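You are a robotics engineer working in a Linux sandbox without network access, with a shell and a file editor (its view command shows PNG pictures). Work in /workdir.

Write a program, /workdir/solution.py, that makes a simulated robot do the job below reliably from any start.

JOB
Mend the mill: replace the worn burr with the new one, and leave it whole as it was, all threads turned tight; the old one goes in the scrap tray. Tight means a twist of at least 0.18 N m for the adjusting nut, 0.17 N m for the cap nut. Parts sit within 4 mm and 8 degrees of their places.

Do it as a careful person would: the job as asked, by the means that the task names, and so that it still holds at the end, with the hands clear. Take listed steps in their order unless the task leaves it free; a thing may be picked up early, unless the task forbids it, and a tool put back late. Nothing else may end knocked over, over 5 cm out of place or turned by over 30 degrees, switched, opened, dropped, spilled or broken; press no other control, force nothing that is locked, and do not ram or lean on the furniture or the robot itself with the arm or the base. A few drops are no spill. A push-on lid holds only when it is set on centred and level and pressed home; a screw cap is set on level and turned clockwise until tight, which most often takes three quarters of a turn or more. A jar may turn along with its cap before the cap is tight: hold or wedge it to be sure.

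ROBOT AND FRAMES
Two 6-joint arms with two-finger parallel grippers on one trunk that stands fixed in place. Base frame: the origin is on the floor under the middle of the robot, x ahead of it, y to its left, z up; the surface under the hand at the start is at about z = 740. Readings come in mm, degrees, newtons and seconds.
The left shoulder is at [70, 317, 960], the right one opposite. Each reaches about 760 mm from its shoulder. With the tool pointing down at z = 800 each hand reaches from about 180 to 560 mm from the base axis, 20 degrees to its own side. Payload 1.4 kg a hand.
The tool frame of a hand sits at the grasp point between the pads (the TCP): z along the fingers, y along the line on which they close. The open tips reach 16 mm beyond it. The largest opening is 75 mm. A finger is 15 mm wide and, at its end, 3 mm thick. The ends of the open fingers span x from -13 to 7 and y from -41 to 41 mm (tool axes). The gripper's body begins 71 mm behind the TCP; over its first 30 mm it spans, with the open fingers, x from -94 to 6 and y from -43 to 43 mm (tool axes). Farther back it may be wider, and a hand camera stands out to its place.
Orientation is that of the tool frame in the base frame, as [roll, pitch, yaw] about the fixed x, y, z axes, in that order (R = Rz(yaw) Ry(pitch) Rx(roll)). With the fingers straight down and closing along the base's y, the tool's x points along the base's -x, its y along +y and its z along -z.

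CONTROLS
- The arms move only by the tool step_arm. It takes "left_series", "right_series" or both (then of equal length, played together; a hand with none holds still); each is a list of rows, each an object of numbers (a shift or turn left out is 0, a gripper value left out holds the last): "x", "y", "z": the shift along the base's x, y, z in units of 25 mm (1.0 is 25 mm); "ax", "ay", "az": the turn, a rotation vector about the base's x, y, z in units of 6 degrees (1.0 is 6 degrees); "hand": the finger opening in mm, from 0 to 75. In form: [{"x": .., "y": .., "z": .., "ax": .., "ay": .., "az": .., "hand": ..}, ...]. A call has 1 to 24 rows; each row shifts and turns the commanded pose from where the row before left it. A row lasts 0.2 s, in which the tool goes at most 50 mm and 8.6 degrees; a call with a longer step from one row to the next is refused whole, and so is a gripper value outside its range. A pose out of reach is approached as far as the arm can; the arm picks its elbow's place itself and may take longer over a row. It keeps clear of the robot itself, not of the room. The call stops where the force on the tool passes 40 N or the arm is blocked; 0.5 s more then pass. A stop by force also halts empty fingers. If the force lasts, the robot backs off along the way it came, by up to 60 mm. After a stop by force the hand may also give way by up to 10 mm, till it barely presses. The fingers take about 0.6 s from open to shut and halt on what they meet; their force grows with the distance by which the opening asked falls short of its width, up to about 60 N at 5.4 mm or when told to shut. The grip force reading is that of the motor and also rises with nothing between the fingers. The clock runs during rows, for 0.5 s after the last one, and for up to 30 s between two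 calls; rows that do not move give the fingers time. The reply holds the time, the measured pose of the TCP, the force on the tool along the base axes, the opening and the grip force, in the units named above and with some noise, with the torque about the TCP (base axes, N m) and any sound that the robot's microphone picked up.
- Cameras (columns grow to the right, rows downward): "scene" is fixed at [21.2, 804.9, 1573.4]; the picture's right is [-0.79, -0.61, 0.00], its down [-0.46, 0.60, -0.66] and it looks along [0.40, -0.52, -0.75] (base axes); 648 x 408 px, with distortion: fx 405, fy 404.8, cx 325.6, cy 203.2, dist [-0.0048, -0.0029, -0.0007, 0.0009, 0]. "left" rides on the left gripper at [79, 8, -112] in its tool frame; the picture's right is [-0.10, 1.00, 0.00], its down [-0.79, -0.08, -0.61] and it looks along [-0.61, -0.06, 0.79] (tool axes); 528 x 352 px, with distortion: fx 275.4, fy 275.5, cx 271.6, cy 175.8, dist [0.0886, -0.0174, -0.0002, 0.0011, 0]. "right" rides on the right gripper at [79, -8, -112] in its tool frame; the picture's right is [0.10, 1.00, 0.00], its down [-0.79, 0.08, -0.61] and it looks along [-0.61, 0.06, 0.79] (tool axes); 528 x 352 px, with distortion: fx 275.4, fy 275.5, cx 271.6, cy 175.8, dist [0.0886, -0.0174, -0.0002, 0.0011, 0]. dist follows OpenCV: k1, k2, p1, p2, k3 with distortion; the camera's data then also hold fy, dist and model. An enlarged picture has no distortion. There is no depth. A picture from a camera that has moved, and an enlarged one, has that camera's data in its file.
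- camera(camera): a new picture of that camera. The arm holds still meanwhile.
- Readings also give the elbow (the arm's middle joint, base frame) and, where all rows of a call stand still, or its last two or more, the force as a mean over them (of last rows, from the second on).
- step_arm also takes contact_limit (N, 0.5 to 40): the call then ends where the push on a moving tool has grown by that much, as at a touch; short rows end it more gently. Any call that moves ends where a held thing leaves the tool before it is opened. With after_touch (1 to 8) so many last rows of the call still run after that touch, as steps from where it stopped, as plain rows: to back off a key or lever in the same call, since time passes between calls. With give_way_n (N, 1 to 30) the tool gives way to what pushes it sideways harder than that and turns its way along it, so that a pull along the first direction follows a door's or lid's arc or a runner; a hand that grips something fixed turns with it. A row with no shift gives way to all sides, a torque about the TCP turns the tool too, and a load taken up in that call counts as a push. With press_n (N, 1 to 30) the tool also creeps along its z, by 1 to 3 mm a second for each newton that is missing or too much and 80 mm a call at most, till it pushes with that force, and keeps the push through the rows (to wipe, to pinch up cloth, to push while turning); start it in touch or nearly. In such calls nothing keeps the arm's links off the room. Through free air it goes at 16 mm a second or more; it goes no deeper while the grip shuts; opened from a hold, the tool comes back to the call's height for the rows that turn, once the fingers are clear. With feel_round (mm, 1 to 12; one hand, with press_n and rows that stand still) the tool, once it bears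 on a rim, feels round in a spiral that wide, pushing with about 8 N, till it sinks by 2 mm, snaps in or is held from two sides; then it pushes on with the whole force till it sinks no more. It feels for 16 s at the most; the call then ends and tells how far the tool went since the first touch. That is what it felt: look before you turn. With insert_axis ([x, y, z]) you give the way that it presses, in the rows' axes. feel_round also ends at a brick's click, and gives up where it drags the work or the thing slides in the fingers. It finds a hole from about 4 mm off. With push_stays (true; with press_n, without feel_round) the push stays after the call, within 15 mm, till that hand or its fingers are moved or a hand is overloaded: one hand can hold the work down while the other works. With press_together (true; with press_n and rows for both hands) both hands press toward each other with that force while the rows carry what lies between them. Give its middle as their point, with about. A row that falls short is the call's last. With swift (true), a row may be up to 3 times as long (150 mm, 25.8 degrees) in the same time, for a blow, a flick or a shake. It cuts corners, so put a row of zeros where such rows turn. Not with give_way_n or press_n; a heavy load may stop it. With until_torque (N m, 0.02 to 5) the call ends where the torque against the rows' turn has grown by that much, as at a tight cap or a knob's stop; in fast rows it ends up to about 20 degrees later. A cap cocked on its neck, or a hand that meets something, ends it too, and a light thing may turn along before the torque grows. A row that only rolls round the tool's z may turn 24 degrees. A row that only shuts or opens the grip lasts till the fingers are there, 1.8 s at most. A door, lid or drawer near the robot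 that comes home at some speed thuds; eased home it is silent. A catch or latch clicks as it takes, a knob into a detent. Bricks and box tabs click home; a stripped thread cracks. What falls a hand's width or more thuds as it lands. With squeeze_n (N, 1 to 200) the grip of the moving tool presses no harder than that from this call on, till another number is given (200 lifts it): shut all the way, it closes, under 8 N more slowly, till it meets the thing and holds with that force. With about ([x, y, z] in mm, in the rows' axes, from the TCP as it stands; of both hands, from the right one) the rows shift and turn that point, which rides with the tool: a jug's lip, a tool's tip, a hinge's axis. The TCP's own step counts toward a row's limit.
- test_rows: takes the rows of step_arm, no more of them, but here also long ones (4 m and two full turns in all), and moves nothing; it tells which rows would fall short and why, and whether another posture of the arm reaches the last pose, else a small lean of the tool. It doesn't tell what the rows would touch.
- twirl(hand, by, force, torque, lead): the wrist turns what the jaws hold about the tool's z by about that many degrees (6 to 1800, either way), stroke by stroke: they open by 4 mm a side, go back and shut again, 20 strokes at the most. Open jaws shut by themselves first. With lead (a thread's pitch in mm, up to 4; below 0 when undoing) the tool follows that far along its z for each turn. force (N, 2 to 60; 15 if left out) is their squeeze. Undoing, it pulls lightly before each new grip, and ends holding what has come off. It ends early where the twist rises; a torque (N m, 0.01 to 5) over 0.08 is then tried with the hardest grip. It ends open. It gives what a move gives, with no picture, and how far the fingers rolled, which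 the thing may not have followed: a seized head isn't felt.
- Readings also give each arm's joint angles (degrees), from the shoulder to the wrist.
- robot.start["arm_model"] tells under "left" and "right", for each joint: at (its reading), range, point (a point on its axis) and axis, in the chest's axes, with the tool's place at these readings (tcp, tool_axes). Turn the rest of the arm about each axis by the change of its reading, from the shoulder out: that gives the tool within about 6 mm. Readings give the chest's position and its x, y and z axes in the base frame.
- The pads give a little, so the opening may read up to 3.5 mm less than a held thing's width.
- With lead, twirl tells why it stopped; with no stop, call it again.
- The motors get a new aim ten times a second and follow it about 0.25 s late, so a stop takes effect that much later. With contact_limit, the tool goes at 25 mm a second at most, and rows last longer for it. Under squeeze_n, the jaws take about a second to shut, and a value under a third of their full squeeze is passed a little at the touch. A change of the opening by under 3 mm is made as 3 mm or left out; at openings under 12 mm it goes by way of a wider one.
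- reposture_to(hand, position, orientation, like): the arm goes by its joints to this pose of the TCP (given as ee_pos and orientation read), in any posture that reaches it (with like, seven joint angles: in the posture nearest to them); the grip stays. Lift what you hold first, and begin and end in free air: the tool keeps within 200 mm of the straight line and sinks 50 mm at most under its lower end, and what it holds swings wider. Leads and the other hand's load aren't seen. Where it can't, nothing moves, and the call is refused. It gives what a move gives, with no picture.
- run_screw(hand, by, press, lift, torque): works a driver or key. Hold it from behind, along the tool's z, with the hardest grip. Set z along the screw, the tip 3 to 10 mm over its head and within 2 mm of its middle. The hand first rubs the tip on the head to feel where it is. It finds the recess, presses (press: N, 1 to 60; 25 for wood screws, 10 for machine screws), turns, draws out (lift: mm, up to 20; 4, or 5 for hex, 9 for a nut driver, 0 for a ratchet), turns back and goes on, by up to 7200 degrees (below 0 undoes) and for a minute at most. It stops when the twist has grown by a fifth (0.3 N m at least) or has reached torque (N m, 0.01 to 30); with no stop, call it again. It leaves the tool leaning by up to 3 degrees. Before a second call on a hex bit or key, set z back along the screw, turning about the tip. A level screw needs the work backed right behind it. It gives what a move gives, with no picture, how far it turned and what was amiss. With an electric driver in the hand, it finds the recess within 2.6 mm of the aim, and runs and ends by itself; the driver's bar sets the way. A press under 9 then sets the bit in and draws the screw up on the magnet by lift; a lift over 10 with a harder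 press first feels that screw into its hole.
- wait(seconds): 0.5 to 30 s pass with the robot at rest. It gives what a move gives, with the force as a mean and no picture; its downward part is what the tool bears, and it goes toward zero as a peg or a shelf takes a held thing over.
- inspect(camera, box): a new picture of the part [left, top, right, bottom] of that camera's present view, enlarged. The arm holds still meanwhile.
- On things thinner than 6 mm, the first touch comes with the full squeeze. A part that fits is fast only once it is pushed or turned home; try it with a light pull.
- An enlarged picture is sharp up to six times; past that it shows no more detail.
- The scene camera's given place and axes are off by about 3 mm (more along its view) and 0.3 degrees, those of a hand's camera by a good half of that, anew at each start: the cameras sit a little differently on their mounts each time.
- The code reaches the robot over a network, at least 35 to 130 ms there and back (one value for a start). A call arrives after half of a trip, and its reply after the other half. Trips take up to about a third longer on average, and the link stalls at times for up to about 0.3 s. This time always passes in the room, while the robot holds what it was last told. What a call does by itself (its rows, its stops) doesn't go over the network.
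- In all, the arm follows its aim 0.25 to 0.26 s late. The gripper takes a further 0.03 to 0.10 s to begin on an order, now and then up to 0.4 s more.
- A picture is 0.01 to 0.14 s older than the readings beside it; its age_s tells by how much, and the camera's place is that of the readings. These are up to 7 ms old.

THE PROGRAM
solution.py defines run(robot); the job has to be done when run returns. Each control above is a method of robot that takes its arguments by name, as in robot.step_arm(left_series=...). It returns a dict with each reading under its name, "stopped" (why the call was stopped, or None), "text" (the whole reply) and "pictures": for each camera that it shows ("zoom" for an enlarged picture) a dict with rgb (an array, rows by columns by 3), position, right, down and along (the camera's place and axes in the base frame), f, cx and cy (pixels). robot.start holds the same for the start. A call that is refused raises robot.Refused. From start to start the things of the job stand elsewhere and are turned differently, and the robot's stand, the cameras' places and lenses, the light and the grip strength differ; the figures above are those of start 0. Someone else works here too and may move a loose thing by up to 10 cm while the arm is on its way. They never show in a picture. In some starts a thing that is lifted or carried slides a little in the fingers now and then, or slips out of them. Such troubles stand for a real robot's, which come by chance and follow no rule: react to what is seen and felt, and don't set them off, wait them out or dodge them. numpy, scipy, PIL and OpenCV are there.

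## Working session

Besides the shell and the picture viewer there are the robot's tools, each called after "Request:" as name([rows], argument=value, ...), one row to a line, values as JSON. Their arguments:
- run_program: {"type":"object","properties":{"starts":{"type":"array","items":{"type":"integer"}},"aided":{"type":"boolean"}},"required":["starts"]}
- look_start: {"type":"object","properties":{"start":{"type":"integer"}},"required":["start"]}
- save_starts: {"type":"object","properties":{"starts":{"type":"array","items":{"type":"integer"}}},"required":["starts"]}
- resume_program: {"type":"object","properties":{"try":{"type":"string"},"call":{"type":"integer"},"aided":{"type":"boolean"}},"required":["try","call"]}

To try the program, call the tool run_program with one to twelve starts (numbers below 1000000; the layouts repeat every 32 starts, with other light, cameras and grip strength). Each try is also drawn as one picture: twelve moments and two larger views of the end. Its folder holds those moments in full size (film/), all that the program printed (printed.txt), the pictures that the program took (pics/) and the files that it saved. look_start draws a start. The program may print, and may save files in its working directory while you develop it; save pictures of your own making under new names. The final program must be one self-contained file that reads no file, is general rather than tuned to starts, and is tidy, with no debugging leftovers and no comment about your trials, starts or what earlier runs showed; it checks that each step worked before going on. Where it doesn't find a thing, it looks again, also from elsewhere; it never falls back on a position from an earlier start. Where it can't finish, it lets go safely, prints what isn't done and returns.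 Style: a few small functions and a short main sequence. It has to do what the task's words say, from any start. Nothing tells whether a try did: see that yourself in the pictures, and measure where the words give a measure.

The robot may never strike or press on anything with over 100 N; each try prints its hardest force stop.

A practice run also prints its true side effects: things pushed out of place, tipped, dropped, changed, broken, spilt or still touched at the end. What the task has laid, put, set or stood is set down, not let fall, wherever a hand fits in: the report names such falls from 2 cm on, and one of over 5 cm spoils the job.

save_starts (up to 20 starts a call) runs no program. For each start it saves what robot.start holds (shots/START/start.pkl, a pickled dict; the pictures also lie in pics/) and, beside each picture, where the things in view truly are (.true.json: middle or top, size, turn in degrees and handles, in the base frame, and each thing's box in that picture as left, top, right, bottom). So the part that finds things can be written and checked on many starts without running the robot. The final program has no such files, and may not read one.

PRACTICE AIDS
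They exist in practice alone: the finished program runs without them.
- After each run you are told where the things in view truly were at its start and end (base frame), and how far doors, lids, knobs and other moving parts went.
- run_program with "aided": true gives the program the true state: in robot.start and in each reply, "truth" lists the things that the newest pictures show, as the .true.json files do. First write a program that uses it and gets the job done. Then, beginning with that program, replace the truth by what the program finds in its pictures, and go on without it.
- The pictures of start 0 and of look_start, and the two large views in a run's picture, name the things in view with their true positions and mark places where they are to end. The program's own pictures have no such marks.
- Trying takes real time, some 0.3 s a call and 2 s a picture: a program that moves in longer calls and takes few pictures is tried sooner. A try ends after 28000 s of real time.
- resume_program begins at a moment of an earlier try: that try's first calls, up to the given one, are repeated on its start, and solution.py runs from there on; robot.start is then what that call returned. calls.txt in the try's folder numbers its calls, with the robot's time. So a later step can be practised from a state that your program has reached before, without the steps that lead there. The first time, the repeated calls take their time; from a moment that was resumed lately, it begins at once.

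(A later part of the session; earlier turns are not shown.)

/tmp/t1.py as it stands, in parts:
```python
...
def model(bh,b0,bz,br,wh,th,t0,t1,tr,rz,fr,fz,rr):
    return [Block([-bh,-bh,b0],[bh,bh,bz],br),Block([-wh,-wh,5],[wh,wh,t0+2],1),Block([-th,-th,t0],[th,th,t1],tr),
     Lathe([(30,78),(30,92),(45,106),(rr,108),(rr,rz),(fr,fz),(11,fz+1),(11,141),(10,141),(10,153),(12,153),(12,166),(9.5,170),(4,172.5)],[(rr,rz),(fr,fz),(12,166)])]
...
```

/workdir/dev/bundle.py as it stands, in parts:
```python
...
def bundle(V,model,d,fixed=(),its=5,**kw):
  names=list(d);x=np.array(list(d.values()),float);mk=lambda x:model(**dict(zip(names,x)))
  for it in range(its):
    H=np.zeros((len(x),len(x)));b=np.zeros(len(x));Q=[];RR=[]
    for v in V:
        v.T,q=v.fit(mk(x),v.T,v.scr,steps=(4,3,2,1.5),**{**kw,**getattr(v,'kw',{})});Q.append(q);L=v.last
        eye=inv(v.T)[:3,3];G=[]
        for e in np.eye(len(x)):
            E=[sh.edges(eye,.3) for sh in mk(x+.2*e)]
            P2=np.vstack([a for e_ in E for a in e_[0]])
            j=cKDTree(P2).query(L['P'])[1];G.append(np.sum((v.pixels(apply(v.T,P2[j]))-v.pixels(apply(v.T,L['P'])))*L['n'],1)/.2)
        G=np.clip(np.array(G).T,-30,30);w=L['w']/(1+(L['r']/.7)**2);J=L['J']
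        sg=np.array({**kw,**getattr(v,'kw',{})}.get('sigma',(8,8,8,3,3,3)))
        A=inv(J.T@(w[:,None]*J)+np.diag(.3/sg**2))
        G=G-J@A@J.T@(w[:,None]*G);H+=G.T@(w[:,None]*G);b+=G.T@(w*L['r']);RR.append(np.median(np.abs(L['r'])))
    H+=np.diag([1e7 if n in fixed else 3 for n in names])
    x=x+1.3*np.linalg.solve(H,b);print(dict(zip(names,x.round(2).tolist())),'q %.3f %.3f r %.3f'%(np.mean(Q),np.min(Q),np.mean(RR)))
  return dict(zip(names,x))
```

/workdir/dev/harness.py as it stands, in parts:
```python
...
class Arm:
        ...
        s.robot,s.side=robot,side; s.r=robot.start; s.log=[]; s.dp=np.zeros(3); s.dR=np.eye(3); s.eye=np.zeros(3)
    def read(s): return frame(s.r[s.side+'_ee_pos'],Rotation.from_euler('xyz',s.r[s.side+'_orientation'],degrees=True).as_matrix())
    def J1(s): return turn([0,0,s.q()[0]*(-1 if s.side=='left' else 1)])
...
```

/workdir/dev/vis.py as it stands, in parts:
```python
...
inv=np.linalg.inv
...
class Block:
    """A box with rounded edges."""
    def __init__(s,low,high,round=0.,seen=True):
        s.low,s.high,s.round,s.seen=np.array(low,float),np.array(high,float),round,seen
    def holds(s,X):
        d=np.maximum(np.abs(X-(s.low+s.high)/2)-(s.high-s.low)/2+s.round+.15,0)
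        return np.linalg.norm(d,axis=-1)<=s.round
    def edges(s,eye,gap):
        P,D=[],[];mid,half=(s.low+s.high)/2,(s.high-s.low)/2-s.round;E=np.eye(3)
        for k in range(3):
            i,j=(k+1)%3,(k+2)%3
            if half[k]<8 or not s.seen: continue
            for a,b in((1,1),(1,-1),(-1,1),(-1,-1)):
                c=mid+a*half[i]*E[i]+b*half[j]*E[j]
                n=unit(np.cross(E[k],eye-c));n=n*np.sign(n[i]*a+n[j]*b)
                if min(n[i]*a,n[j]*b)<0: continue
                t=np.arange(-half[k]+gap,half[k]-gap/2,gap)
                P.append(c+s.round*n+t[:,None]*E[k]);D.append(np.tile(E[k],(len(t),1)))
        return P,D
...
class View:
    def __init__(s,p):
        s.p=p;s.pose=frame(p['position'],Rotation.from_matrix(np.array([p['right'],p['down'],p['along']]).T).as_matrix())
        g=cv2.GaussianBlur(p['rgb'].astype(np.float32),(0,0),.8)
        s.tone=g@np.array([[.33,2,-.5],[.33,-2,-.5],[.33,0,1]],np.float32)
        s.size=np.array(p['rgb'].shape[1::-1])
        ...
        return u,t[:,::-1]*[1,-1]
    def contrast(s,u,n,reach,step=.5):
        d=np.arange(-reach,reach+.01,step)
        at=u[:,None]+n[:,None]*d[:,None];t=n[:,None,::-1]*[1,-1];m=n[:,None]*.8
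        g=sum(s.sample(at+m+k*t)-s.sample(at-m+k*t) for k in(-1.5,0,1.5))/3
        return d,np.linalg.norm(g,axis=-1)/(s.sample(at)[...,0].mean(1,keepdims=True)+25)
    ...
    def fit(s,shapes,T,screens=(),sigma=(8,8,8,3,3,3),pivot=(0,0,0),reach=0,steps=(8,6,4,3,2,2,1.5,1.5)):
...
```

View /tmp/m.png

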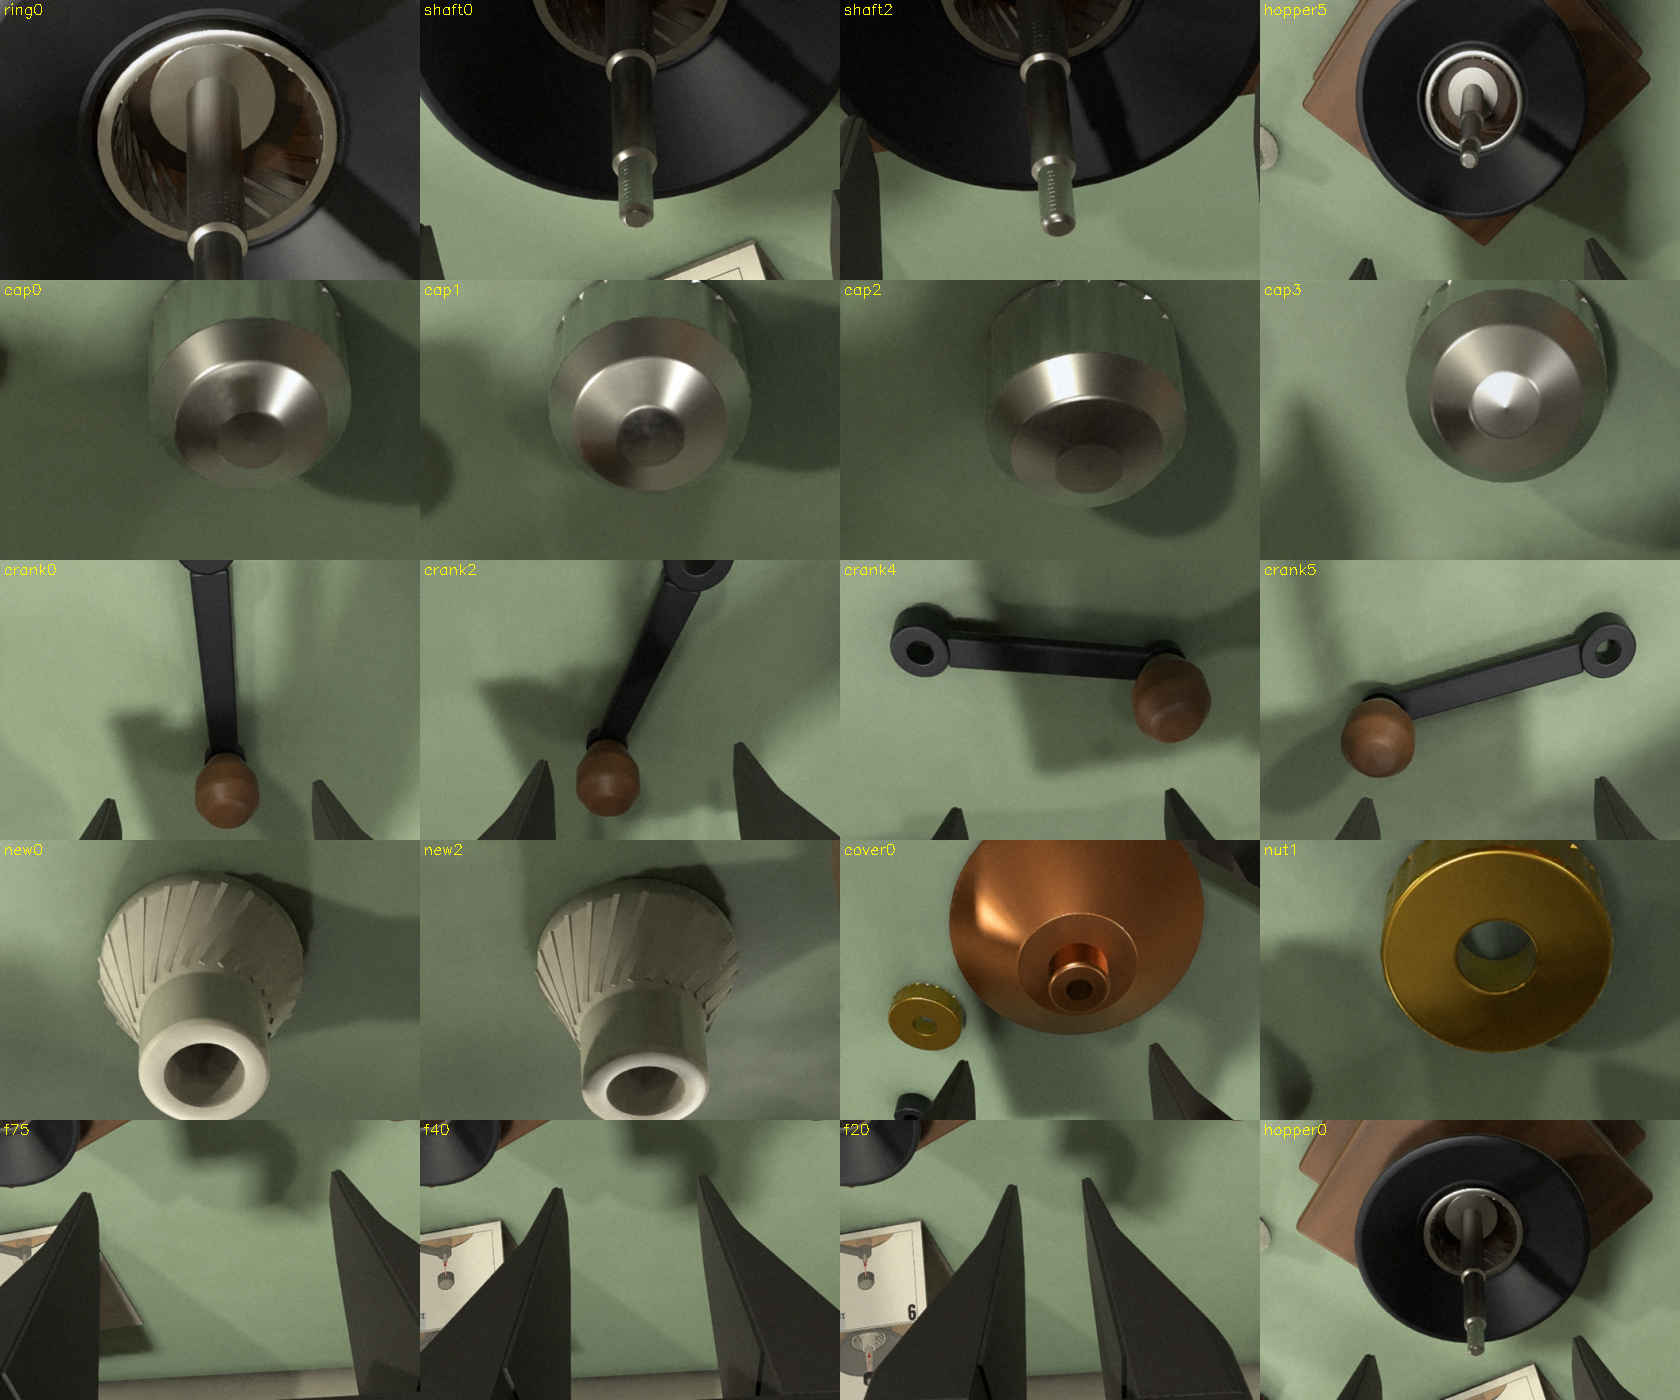

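```bash
cd /workdir; cat > dev/vis2.py <<'E'
import cv2
import numpy as np
from numpy.linalg import inv, norm
from scipy.spatial.transform import Rotation

UP = np.array([0, 0, 1.0])


def turn(vector):
    return cv2.Rodrigues(np.radians(np.array(vector, float)))[0]


def turn_of(R):
    return np.degrees(Rotation.from_matrix(R).as_rotvec())


def frame(place=(0, 0, 0), R=np.eye(3)):
    T = np.eye(4)
    T[:3, :3], T[:3, 3] = R, place
    return T


def apply(T, points):
    return np.asarray(points, float) @ T[:3, :3].T + T[:3, 3]


def unit(v):
    return v / np.maximum(norm(v, axis=-1, keepdims=True), 1e-9)


class Lathe:
    """A turned body. Its section runs counter-clockwise through corners (radius, z, rounding);
    a corner given without rounding shows no edge."""

    def __init__(self, *corners, at=(0, 0, 0)):
        self.at = np.array(at, float)
        self.rz = np.array([c[:2] for c in corners], float)
        self.after = unit(np.roll(self.rz, -1, 0) - self.rz)[:, ::-1] * [1, -1]
        self.rings, section = [], []
        for corner, n0, n1 in zip(corners, np.roll(self.after, 1, 0), self.after):
            b = corner[2] if len(corner) > 2 else 0
            centre = corner[:2] - b * (n0 + n1) / (1 + n0 @ n1)
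            section += [centre + b * unit(n0 + t * (n1 - n0)) for t in np.linspace(0, 1, 5)]
            if len(corner) > 2:
                self.rings.append((centre, b, unit(n0 + n1), unit(n0 + n1) @ n0))
        section = (np.array(section) - [0, self.rz[:, 1].min()]) * 10 + [0, 5]
        solid = np.zeros(np.int32(section.max(0) + 5)[::-1], np.uint8)
        self.solid = cv2.erode(cv2.fillPoly(solid, [np.int32(section.round())], 1), np.ones((5, 5))) > 0

    def holds(self, points):
        x, y, z = np.moveaxis(points - self.at, -1, 0)
        rows, columns = self.solid.shape
        return self.solid[np.int32(np.clip((z - self.rz[:, 1].min()) * 10 + 5.5, 0, rows - 1)),
                          np.int32(np.minimum(np.hypot(x, y) * 10 + 0.5, columns - 1))]

    def edges(self, eye, gap):
        """Yields the points and directions of the edges that may show from the eye."""
        eye = eye - self.at
        for (r, z), b, middle, spread in self.rings:
            a = np.linspace(0, 2 * np.pi, max(12, int(2 * np.pi * r / gap)), endpoint=False)
            out = np.c_[np.cos(a), np.sin(a), 0 * a]
            n = unit(np.c_[eye[2] - z + 0 * a, r - out @ eye])
            n *= np.sign(n @ middle)[:, None]
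            rim = n @ middle > spread
            n[~rim] = middle
            keep = rim | (b < 0.7)
            yield (self.at + out * (r + b * n[:, :1]) + UP * (z + b * n[:, 1:]))[keep], np.cross(UP, out)[keep]
        for (r0, z0), (r1, z1) in zip(self.rz, self.rz[1:]):
            if z1 - z0 >= 3:
                c = (r0 + (r1 - r0) / (z1 - z0) * (eye[2] - z0)) / np.hypot(*eye[:2])
                for side in (1, -1) if abs(c) < 0.9 else ():
                    a = np.arctan2(eye[1], eye[0]) + side * np.arccos(c)
                    out = np.array([np.cos(a), np.sin(a), 0])
                    yield line(self.at + r0 * out + z0 * UP, self.at + r1 * out + z1 * UP, gap)


def line(a, b, gap):
    count = max(2, int(norm(b - a) / gap))
    return a + np.linspace(0.08, 0.92, count)[:, None] * (b - a), np.tile(unit(b - a), (count, 1))


class Block:
    """A box with rounded edges."""

    def __init__(self, low, high, rounding):
        self.middle, self.rounding = np.add(high, low) / 2, rounding
        self.half = np.subtract(high, low) / 2 - rounding

    def holds(self, points):
        return norm(np.maximum(np.abs(points - self.middle) - self.half + 0.15, 0), axis=-1) <= self.rounding

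    def edges(self, eye, gap):
        for k in np.flatnonzero(self.half > 8):
            along, u, v = np.roll(np.eye(3), -k, 0)
            for a, b in ((u, v), (u, -v), (-u, v), (-u, -v)):
                corner = self.middle + (a + b) * self.half
                n = unit(np.cross(along, eye - corner))
                if (n @ a) * (n @ b) >= 0:
                    corner = corner + self.rounding * n * np.sign(n @ (a + b))
                    yield line(corner - along * self.half, corner + along * self.half, gap)


class Hand:
    def __init__(s, width):
        s.half = width / 2

    def holds(s, X):
        x, y, z = X[..., 0], np.abs(X[..., 1]) - s.half, X[..., 2]
        finger = (z < 17.5) & (x < 8) & (x > -3.5 - .72 * (16 - z)) & (y > -1.5) & (y < 4.5 + .27 * (16 - z))
        return finger | ((z < -58) & (x < 10))


class View:
    def __init__(self, picture):
        self.picture = picture
        axes = np.array([picture['right'], picture['down'], picture['along']]).T
        self.pose = frame(picture['position'], Rotation.from_matrix(axes).as_matrix())
        self.rgb = cv2.GaussianBlur(picture['rgb'].astype(np.float32), (0, 0), 0.8)
        self.tone = self.rgb @ np.float32([[0.33, 2, -0.5], [0.33, -2, -0.5], [0.33, 0, 1]])
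        self.size = np.array(self.rgb.shape[1::-1])

    def pixels(self, points):
        p, z = self.picture, np.maximum(points[..., 2], 1)
        x, y = points[..., 0] / z, points[..., 1] / z
        k1, k2, p1, p2, _ = p.get('dist', np.zeros(5))
        r = np.minimum(x * x + y * y, 2)
        g = 1 + r * (k1 + r * k2)
        x, y = x * g + 2 * p1 * x * y + p2 * (r + 2 * x * x), y * g + p1 * (r + 2 * y * y) + 2 * p2 * x * y
        return np.stack([p['f'] * x + p['cx'], p.get('fy', p['f']) * y + p['cy']], -1)

    def sample(s, u):
        u = u.astype(np.float32)
        return cv2.remap(s.tone, u[..., 0], u[..., 1], cv2.INTER_LINEAR, borderMode=cv2.BORDER_REPLICATE)

    def outline(s, shapes, T, screens=(), px=4):
        eye = inv(T)[:3, 3]
        gap = px * norm(eye) / s.picture['f']
        E = [e for sh in shapes for e in sh.edges(eye, gap)]
        P, D = (np.vstack(a) for a in zip(*E))
        I = np.concatenate([np.full(len(e[0]), i) for i, e in enumerate(E)])
        u = s.pixels(apply(T, P))
        keep = ((u > 3) & (u < s.size - 4)).all(1)
        P, D, I = P[keep], D[keep], I[keep]
        ray = P[:, None] + unit(eye - P)[:, None] * np.geomspace(.6, 150, 44)[:, None]
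        hid = np.zeros(ray.shape[:2], bool)
        for sh in shapes:
            hid |= sh.holds(ray)
        for sh, S in screens:
            hid |= sh.holds(apply(inv(S) @ T, ray))
        keep = ~hid.any(1)
        s.ids = I[keep]
        return P[keep], D[keep]

import vis
for n in ('normals','contrast','shift','fit'): setattr(View,n,getattr(vis.View,n))
def draw(s,k=2):
    s.p=s.picture;return vis.View.draw(s,k)
View.draw=draw
E
cat > dev/bundle2.py <<'E'
from vis2 import *
from scipy.spatial import cKDTree
import pickle
np.set_printoptions(precision=2,suppress=True,linewidth=200)
def tool(r,h='left'): return frame(r[h+'_ee_pos'],Rotation.from_euler('xyz',r[h+'_orientation'],degrees=True).as_matrix())
def bundle(V,model,d,fixed=(),its=6,stiff=3,**kw):
  names=list(d);x=np.array(list(d.values()),float);mk=lambda x:model(**dict(zip(names,x)))
  for it in range(its):
    H=np.zeros((len(x),len(x)));b=np.zeros(len(x));Q=[];RR=[]
    m0=mk(x);ms=[mk(x+.2*e) for e in np.eye(len(x))]
    for v in V:
        v.T,q=v.fit(m0,v.T,v.scr,steps=(6,4,3,2,1.5),**{**kw,**getattr(v,'kw',{})});Q.append(q);L=v.last
        eye=inv(v.T)[:3,3];G=[]
        for m in [m0]+ms:
            P2=np.vstack([e[0] for sh in m for e in sh.edges(eye,.1)])
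            j=cKDTree(P2).query(L['P'])[1];G.append(np.sum((v.pixels(apply(v.T,P2[j]))-v.pixels(apply(v.T,L['P'])))*L['n'],1)/.2)
        G=np.clip((np.array(G[1:])-G[0]).T,-30,30);w=L['w']/(1+(L['r']/(2.5 if it<its/2 else 1))**2);J=L['J']
        sg=np.array({**kw,**getattr(v,'kw',{})}.get('sigma',(8,8,8,3,3,3)))
        A=inv(J.T@(w[:,None]*J)+np.diag(.3/sg**2))
        G=G-J@A@J.T@(w[:,None]*G);H+=G.T@(w[:,None]*G);b+=G.T@(w*L['r']);RR.append(np.median(np.abs(L['r'])))
    H+=np.diag([1e9 if n in fixed else stiff for n in names])
    x=x+1.2*np.linalg.solve(H,b)
    if it>=its-2: print(dict(zip(names,x.round(2).tolist())),'q %.3f %.3f r %.3f'%(np.mean(Q),np.min(Q),np.mean(RR)))
  return dict(zip(names,x))
def sheet(V,out='/tmp/m.png',cols=3,w=640):
    a=[cv2.resize(v.draw(),(w,w*2//3),interpolation=cv2.INTER_AREA) for v in V]
    while len(a)%cols:a.append(a[0]*0)
    cv2.imwrite(out,np.vstack([np.hstack(a[i:i+cols]) for i in range(0,len(a),cols)]))
def views(run,tags,X,shapes,pivot,reach=90,sigma=(10,10,10,1,1,1)):
    L=pickle.load(open(f'/workdir/runs/{run}/log.pkl','rb'));V=[]
    for l in L:
        if l['tag'] in tags:
            v=View(l['pic']);C=inv(tool(l['r']))@v.pose;v.scr=[(Hand(l['r']['left_gripper_width']),inv(C))];v.cam=l['pose']@C;v.C=C
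            v.T=inv(v.cam)@X
            v.T,q=v.fit(shapes,v.T,v.scr,pivot=pivot,reach=reach,sigma=sigma,steps=(12,10,8,6,4,3,2,2,1.5));v.tag=l['tag']
            print(l['tag'],'q %.2f'%q,(v.cam@v.T)[:3,3],(v.cam@v.T)[:3,2]*57.3);V.append(v)
    return V
E
cat > /tmp/b1.py <<'E'
import sys;sys.path.insert(0,'/workdir/dev')
from bundle2 import *
def nut(R,h,r,b,c): return [Lathe((r,0,0),(R,0,c),(R,h,b),(r,h,0))]
d=dict(R=16,h=10,r=5.5,b=.5,c=.5)
V=views('011_start14',['nut%d'%k for k in range(4)],frame([341,391,740]),nut(**d),(0,0,5))
bundle(V,nut,d,fixed=['R','h'],pivot=(0,0,5),sigma=(10,10,10,.5,.5,.5));W=V
def burr(R,h0,r1,h1,r,h,b,rb): return [Lathe((rb,0),(R,0,0.3),(R,h0,0),(r1,h1),(r,h1+.5),(r,h,b),(rb,h,0))]
d=dict(R=15,h0=2,r1=9.5,h1=15,r=9,h=26,b=1,rb=5.5)
V=views('011_start14',['new%d'%k for k in range(4)],frame([417,31,740]),burr(**d),(0,0,13),reach=150)+views('011_start14',['worn%d'%k for k in range(4)],frame([304,257,740]),burr(**d),(0,0,13))
bundle(V,burr,d,fixed=['r'],pivot=(0,0,13),sigma=(10,10,10,.5,.5,.5));W+=V
sheet(W,cols=4,w=480)
E
python3 /tmp/b1.py
```

```text
nut0 q 0.78 [335.34 395.96 737.25] [ 2.12  0.08 57.26]
nut1 q 0.73 [336.98 396.02 738.04] [ 2.16 -1.41 57.24]
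nut2 q 0.76 [334.03 395.47 739.08] [ 1.88 -0.08 57.27]
nut3 q 0.65 [334.27 394.76 733.8 ] [ 0.77  0.46 57.29]
{'R': 16.0, 'h': 10.0, 'r': 5.56, 'b': 0.21, 'c': -0.22} q 0.716 0.620 r 0.571
{'R': 16.0, 'h': 10.0, 'r': 5.56, 'b': 0.17, 'c': -0.26} q 0.716 0.624 r 0.563
new0 q 0.66 [419.79  25.81 742.65] [-0.72  0.44 57.29]
new1 q 0.71 [419.26  23.57 743.11] [-0.36  0.68 57.29]
new2 q 0.72 [421.18  24.7  742.27] [-0.56  0.94 57.29]
new3 q 0.64 [415.77  25.99 742.2 ] [-0.01  0.4  57.3 ]
worn0 q 0.69 [303.26 260.33 739.52] [-0.98 -0.18 57.29]
worn1 q 0.68 [304.37 259.43 739.17] [-0.33  0.32 57.3 ]
worn2 q 0.63 [302.25 259.2  740.81] [ 0.06 -0.67 57.3 ]
worn3 q 0.76 [299.52 261.48 738.1 ] [ 0.06  0.08 57.3 ]
{'R': 15.0, 'h0': 2.41, 'r1': 9.28, 'h1': 15.32, 'r': 9.0, 'h': 25.73, 'b': 1.0, 'rb': 5.5} q 0.720 0.683 r 0.348
{'R': 15.0, 'h0': 2.47, 'r1': 9.27, 'h1': 15.32, 'r': 9.0, 'h': 25.73, 'b': 0.99, 'rb': 5.51} q 0.726 0.690 r 0.337
```

View /tmp/m.png

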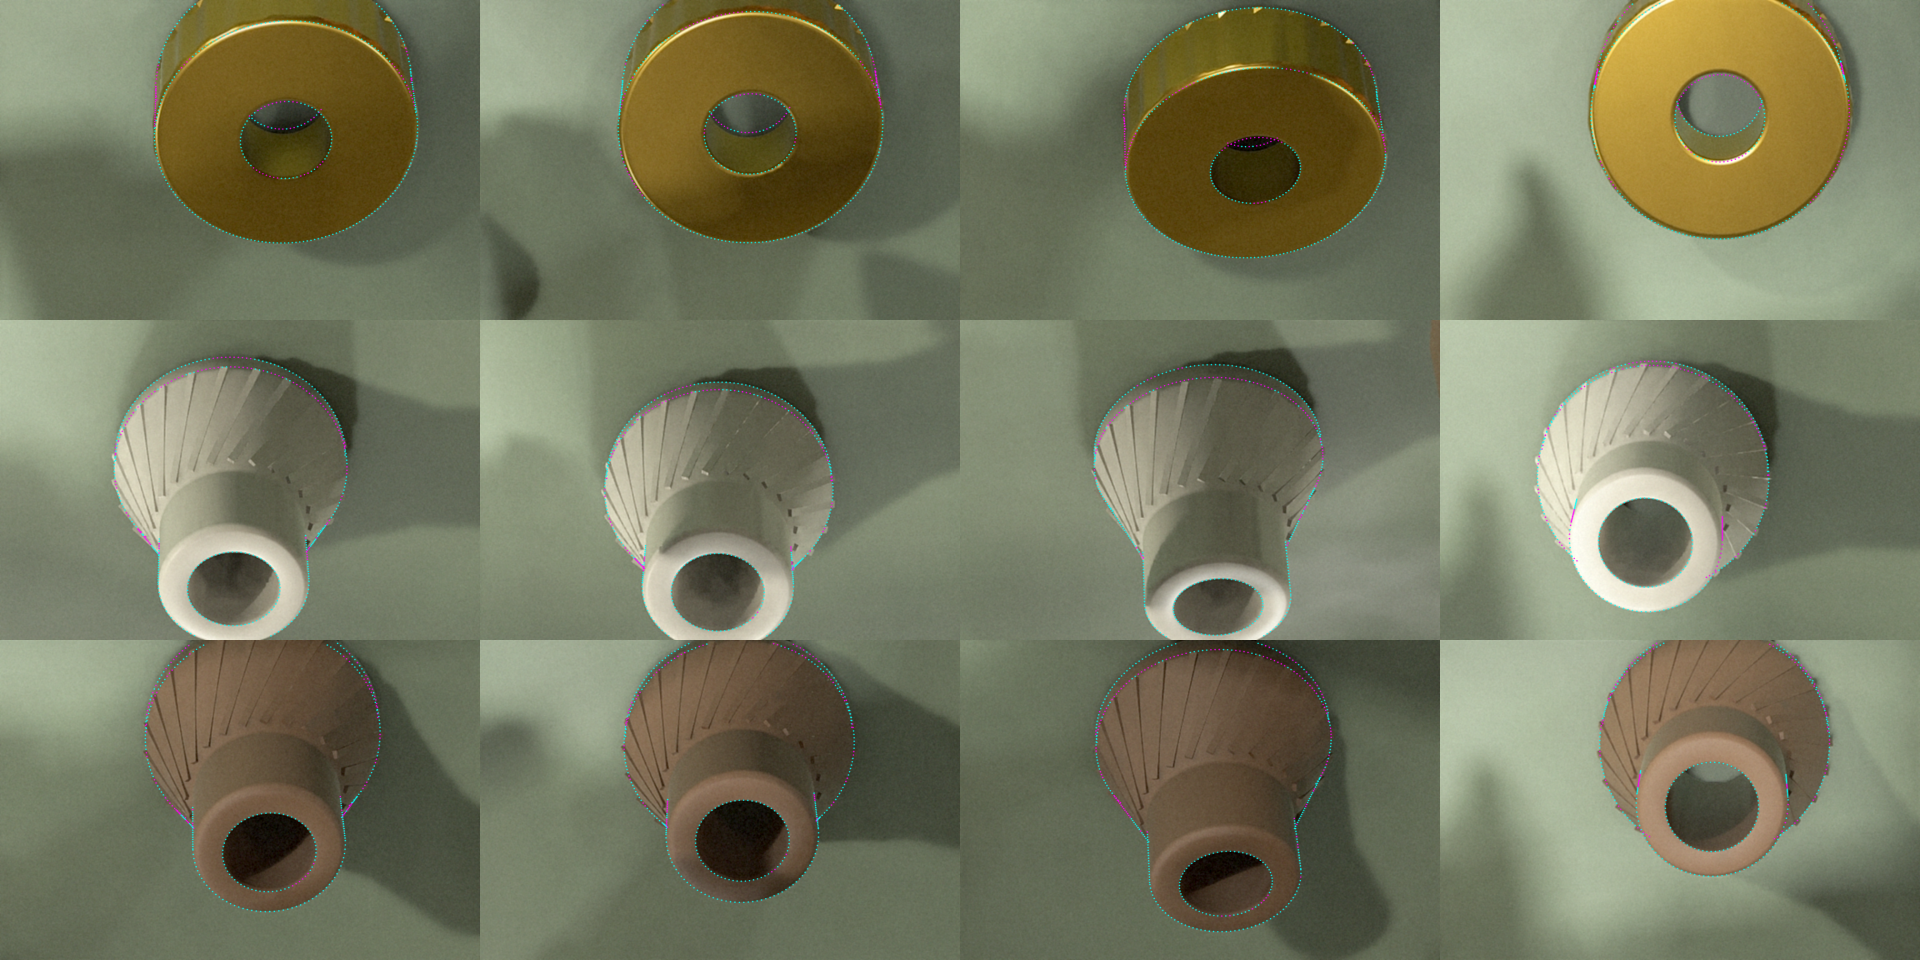

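```bash
cd /workdir; cat > /tmp/b2.py <<'E'
import sys;sys.path.insert(0,'/workdir/dev')
from bundle2 import *
def nut(R,R2,h,r,b,z0): return [Lathe((r,0),(R,z0,0),(R,h-1.5),(R2,h-1.2),(R2,h,b),(r,h,0))]
d=dict(R=16,R2=15.8,h=10,r=5.5,b=.8,z0=0)
V=views('011_start14',['nut%d'%k for k in range(4)],frame([341,391,740]),nut(**d),(0,0,5))+views('010_start14',['adjz'],frame([341,391,740]),nut(**d),(0,0,5))
bundle(V,nut,d,fixed=['r','h','b'],pivot=(0,0,5),sigma=(10,10,10,.5,.5,.5));W=V[:4]
def cap(R,z1,r2,z2,r3,z3): return [Lathe((0,0),(R,0,0),(R,z1,0),(r2,z2,0),(r3,z3,0),(0,z3))]
d=dict(R=12,z1=13,r2=9,z2=17,r3=4,z3=19.5)
V=views('011_start14',['cap%d'%k for k in range(4)],frame([335,326,740]),cap(**d),(0,0,10))+views('008_start14',['z3','z10','z15'],frame([427,182,894]),cap(**d),(0,0,10),reach=30)
bundle(V,cap,d,fixed=['R'],pivot=(0,0,10),sigma=(10,10,10,.5,.5,.5));W+=V[:4]+V[-1:]
def cover(R,z1,r2,z2,r3,z3,b,rb): return [Lathe((rb,0),(R,0,0),(R,z1),(r2,z2,0),(r3,z2,0),(r3,z3,b),(rb,z3,0))]
d=dict(R=49,z1=1,r2=21.75,z2=19,r3=11,z3=31,b=1,rb=4.5)
V=views('011_start14',['cover%d'%k for k in range(4)],frame([281,436,740]),cover(**d),(0,0,10),reach=40)+views('009_start14',['bz'],frame([427,182,850]),cover(**d),(0,0,10),reach=30)+views('009_start14',['coverz'],frame([281,436,740]),cover(**d),(0,0,10),reach=40)
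bundle(V,cover,d,fixed=['R','z1'],pivot=(0,0,10),sigma=(10,10,10,.5,.5,.5));W+=V[:2]+V[-2:]
def spacer(R,h,r,b): return [Lathe((r,0,0),(R,0,b),(R,h,b),(r,h,0))]
d=dict(R=9,h=9,r=5.5,b=1)
V=views('010_start14',['spacerz'],frame([258,326,740]),spacer(**d),(0,0,5),reach=90)+views('010_start14',['spacerb','spacerc'],frame([427,182,844]),spacer(**d),(0,0,5),reach=20)
bundle(V,spacer,d,fixed=['R','h'],pivot=(0,0,5),sigma=(10,10,10,.5,.5,.5));W+=V
sheet(W,cols=4,w=480)
E
python3 /tmp/b2.py
```

```text
nut0 q 0.89 [335.11 395.94 738.02] [ 0.31 -0.35 57.3 ]
nut1 q 0.85 [336.97 396.02 738.71] [ 0.14 -0.39 57.3 ]
nut2 q 0.73 [334.44 395.65 739.  ] [ 0.8  -0.08 57.29]
nut3 q 0.72 [334.02 394.51 735.69] [-2.32  1.11 57.24]
adjz q 0.96 [337.08 397.46 738.6 ] [ 0.3  -0.63 57.3 ]
{'R': 16.12, 'R2': 16.0, 'h': 10.0, 'r': 5.5, 'b': 0.8, 'z0': 0.42} q 0.888 0.694 r 0.281
{'R': 16.13, 'R2': 16.01, 'h': 10.0, 'r': 5.5, 'b': 0.8, 'z0': 0.42} q 0.888 0.694 r 0.283
cap0 q 0.57 [332.44 330.65 738.14] [ 0.22 -0.67 57.3 ]
cap1 q 0.63 [333.83 329.18 738.46] [ 0.42 -0.44 57.3 ]
cap2 q 0.56 [331.89 329.62 739.01] [ 1.27 -0.47 57.28]
cap3 q 0.76 [329.76 330.43 737.08] [ 0.88 -0.45 57.29]
z3 q 0.84 [422.65 182.39 891.97] [ 0.23 -0.39 57.3 ]
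z10 q 0.82 [422.59 183.36 893.99] [ 0.1 -0.5 57.3]
z15 q 0.83 [422.19 182.94 895.54] [ 0.29 -0.57 57.3 ]
{'R': 12.0, 'z1': 12.76, 'r2': 9.07, 'z2': 16.55, 'r3': 4.04, 'z3': 18.99} q 0.777 0.652 r 0.347
{'R': 12.0, 'z1': 12.76, 'r2': 9.07, 'z2': 16.55, 'r3': 4.04, 'z3': 18.99} q 0.779 0.656 r 0.349
cover0 q 0.93 [270.17 442.35 738.92] [ 0.64 -0.71 57.29]
cover1 q 0.85 [272.56 441.78 739.37] [ 0.04 -0.46 57.3 ]
cover2 q 0.77 [270.21 440.37 740.41] [ 0.76 -1.24 57.28]
cover3 q 0.88 [268.03 440.74 737.95] [ 0.09 -0.35 57.3 ]
bz q 0.80 [427.24 182.1  850.04] [-0.81 -0.38 57.29]
coverz q 0.13 [279.66 435.14 740.94] [-0.08 -0.13 57.3 ]
{'R': 49.0, 'z1': 1.0, 'r2': 22.06, 'z2': 17.82, 'r3': 11.07, 'z3': 29.45, 'b': 0.87, 'rb': 4.65} q 0.782 0.125 r 0.371
{'R': 49.0, 'z1': 1.0, 'r2': 22.07, 'z2': 17.82, 'r3': 11.07, 'z3': 29.43, 'b': 0.85, 'rb': 4.65} q 0.784 0.128 r 0.367
spacerz q 0.68 [254.44 331.96 738.88] [-1.37  0.12 57.28]
spacerb q 0.68 [428.13 181.6  843.92] [-2.21  1.42 57.24]
spacerc q 0.60 [431.41 179.64 839.4 ] [-0.08  0.1  57.3 ]
{'R': 9.0, 'h': 9.0, 'r': 5.6, 'b': 0.64} q 0.615 0.600 r 0.467
{'R': 9.0, 'h': 9.0, 'r': 5.61, 'b': 0.63} q 0.615 0.601 r 0.485
```

View /tmp/m.png

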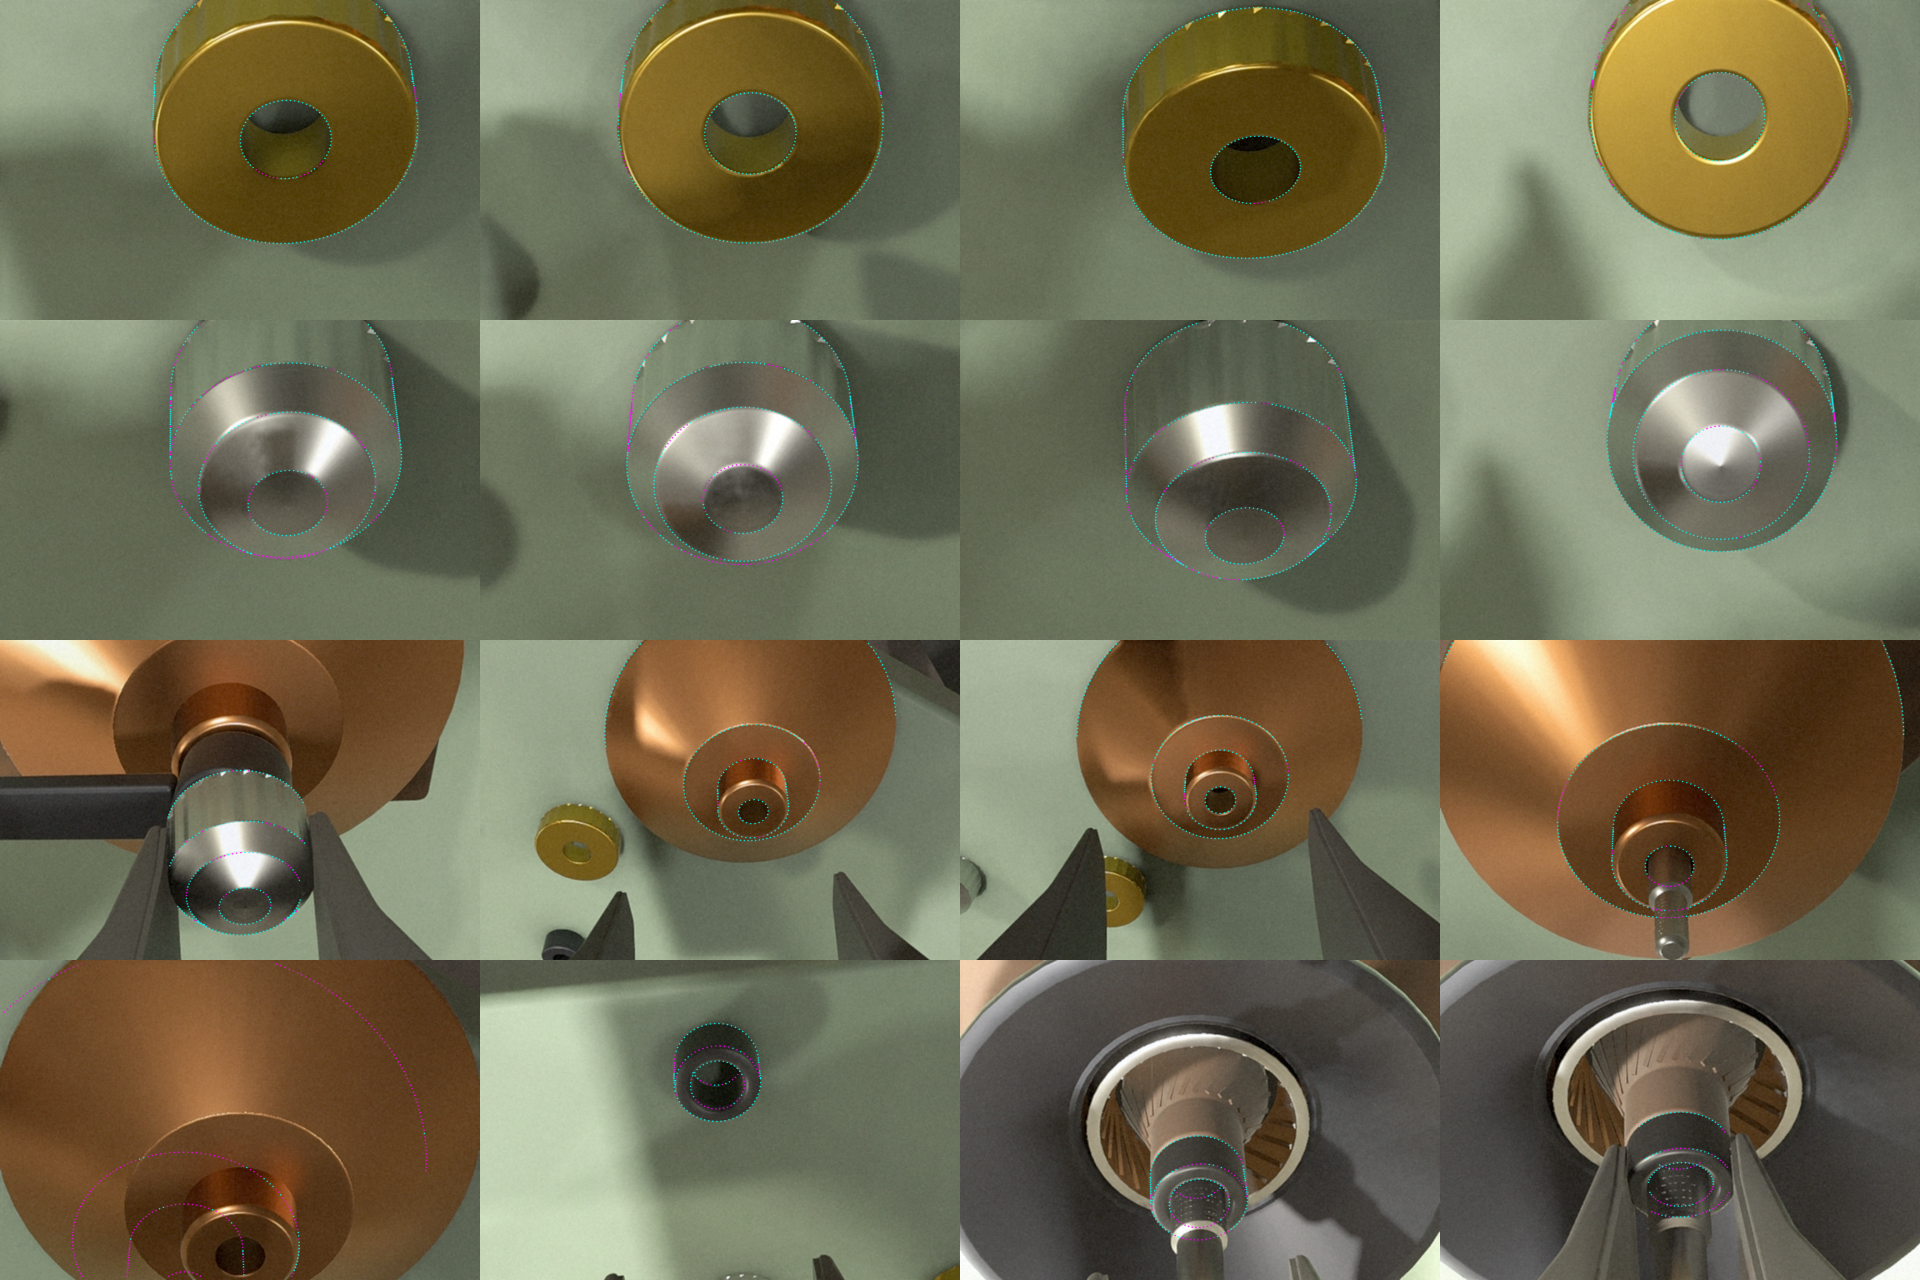

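```bash
cd /workdir; cat > /tmp/b3.py <<'E'
import sys;sys.path.insert(0,'/workdir/dev')
from bundle2 import *
BOX=[Block([-68.1,-68.1,1.3],[68.1,68.1,12.3],.6),Block([-53.5,-53.5,5],[53.5,53.5,69],1),Block([-59.9,-59.9,67],[59.9,59.9,75.3],2.5)]
def mill(R,zr,b,rs,zs,r1,z1,r2,z2,r3,z3,c,ri,ro,zi):
    return BOX+[Lathe((25,76),(30,76),(30,92),(R-2,zr-3),(R,zr-3,b),(R,zr,b),(R-3,zr),(25,93)),
      Lathe((0,76),(rs,76),(rs,zs,0),(r1,zs),(r1,z1,0),(r2,z1+1),(r2,z2,0),(r3,z2+1),(r3,z3-c,0),(r3-c,z3,0),(0,z3)),
      Lathe((16,76),(ro,76),(ro,zi,0),(ri,zi,0))]
d=dict(R=49.2,zr=110,b=1,rs=12,zs=78,r1=5,z1=123,r2=4,z2=152,r3=3,z3=165,c=1,ri=19,ro=22,zi=92)
M=frame([427,182,740],turn([0,0,-64]))
V=views('011_start14',['%s%d'%(n,k) for n in('hopper','shaft','ring') for k in range(6)],M,mill(**d),(0,0,120),reach=15,sigma=(1,1,1,.15,.15,.15))
for v in V: v.kw=dict(sigma=(.3,.3,.3,.1,.1,.1)) if 'hopper' not in v.tag else dict(sigma=(2,2,2,.5,.5,.5))
bundle(V,mill,d,fixed=['b'],pivot=(0,0,120),its=4)
sheet(V[:9],cols=3,w=640)
E
python3 /tmp/b3.py
```

```text
ring0 q 0.51 [427.4  182.17 739.69] [ 0.06 -0.16 57.3 ]
shaft0 q 0.64 [427.11 182.16 740.27] [ 0.02 -0.1  57.3 ]
hopper0 q 0.74 [427.73 181.7  739.49] [-0.04  0.03 57.3 ]
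ring1 q 0.47 [427.15 182.66 742.01] [-0.02 -0.24 57.3 ]
shaft1 q 0.64 [427.81 182.13 739.76] [-0.08 -0.08 57.3 ]
hopper1 q 0.76 [427.76 181.86 739.52] [-0.02  0.   57.3 ]
ring2 q 0.60 [428.16 182.51 739.64] [-0.    0.11 57.3 ]
shaft2 q 0.66 [427.1  182.24 740.2 ] [-0.05  0.01 57.3 ]
hopper2 q 0.80 [427.45 182.3  739.61] [ 0.07  0.06 57.3 ]
ring3 q 0.36 [428.12 181.93 739.57] [-0.13 -0.53 57.3 ]
shaft3 q 0.76 [427.28 182.56 740.01] [ 0.09 -0.68 57.3 ]
hopper3 q 0.72 [427.1  182.7  739.93] [ 0.29 -0.94 57.29]
ring4 q 0.55 [427.3  182.15 740.46] [-0.12 -0.26 57.3 ]
shaft4 q 0.66 [427.49 182.08 739.78] [-0.1  -0.22 57.3 ]
hopper4 q 0.75 [427.59 181.83 739.46] [-0.11 -0.13 57.3 ]
ring5 q 0.55 [427.41 182.45 740.67] [-0.15 -0.17 57.3 ]
shaft5 q 0.64 [427.41 182.37 739.75] [-0.04 -0.18 57.3 ]
hopper5 q 0.78 [427.33 182.13 739.69] [-0.03 -0.11 57.3 ]
{'R': 49.07, 'zr': 109.92, 'b': 1.0, 'rs': 11.97, 'zs': 77.59, 'r1': 5.03, 'z1': 122.81, 'r2': 4.03, 'z2': 150.86, 'r3': 3.02, 'z3': 164.9, 'c': 1.04, 'ri': 19.01, 'ro': 22.05, 'zi': 92.22} q 0.676 0.439 r 0.441
{'R': 49.08, 'zr': 109.84, 'b': 1.0, 'rs': 11.98, 'zs': 77.51, 'r1': 5.03, 'z1': 122.7, 'r2': 4.03, 'z2': 150.68, 'r3': 3.03, 'z3': 164.78, 'c': 1.04, 'ri': 19.02, 'ro': 22.07, 'zi': 92.22} q 0.685 0.421 r 0.431
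```

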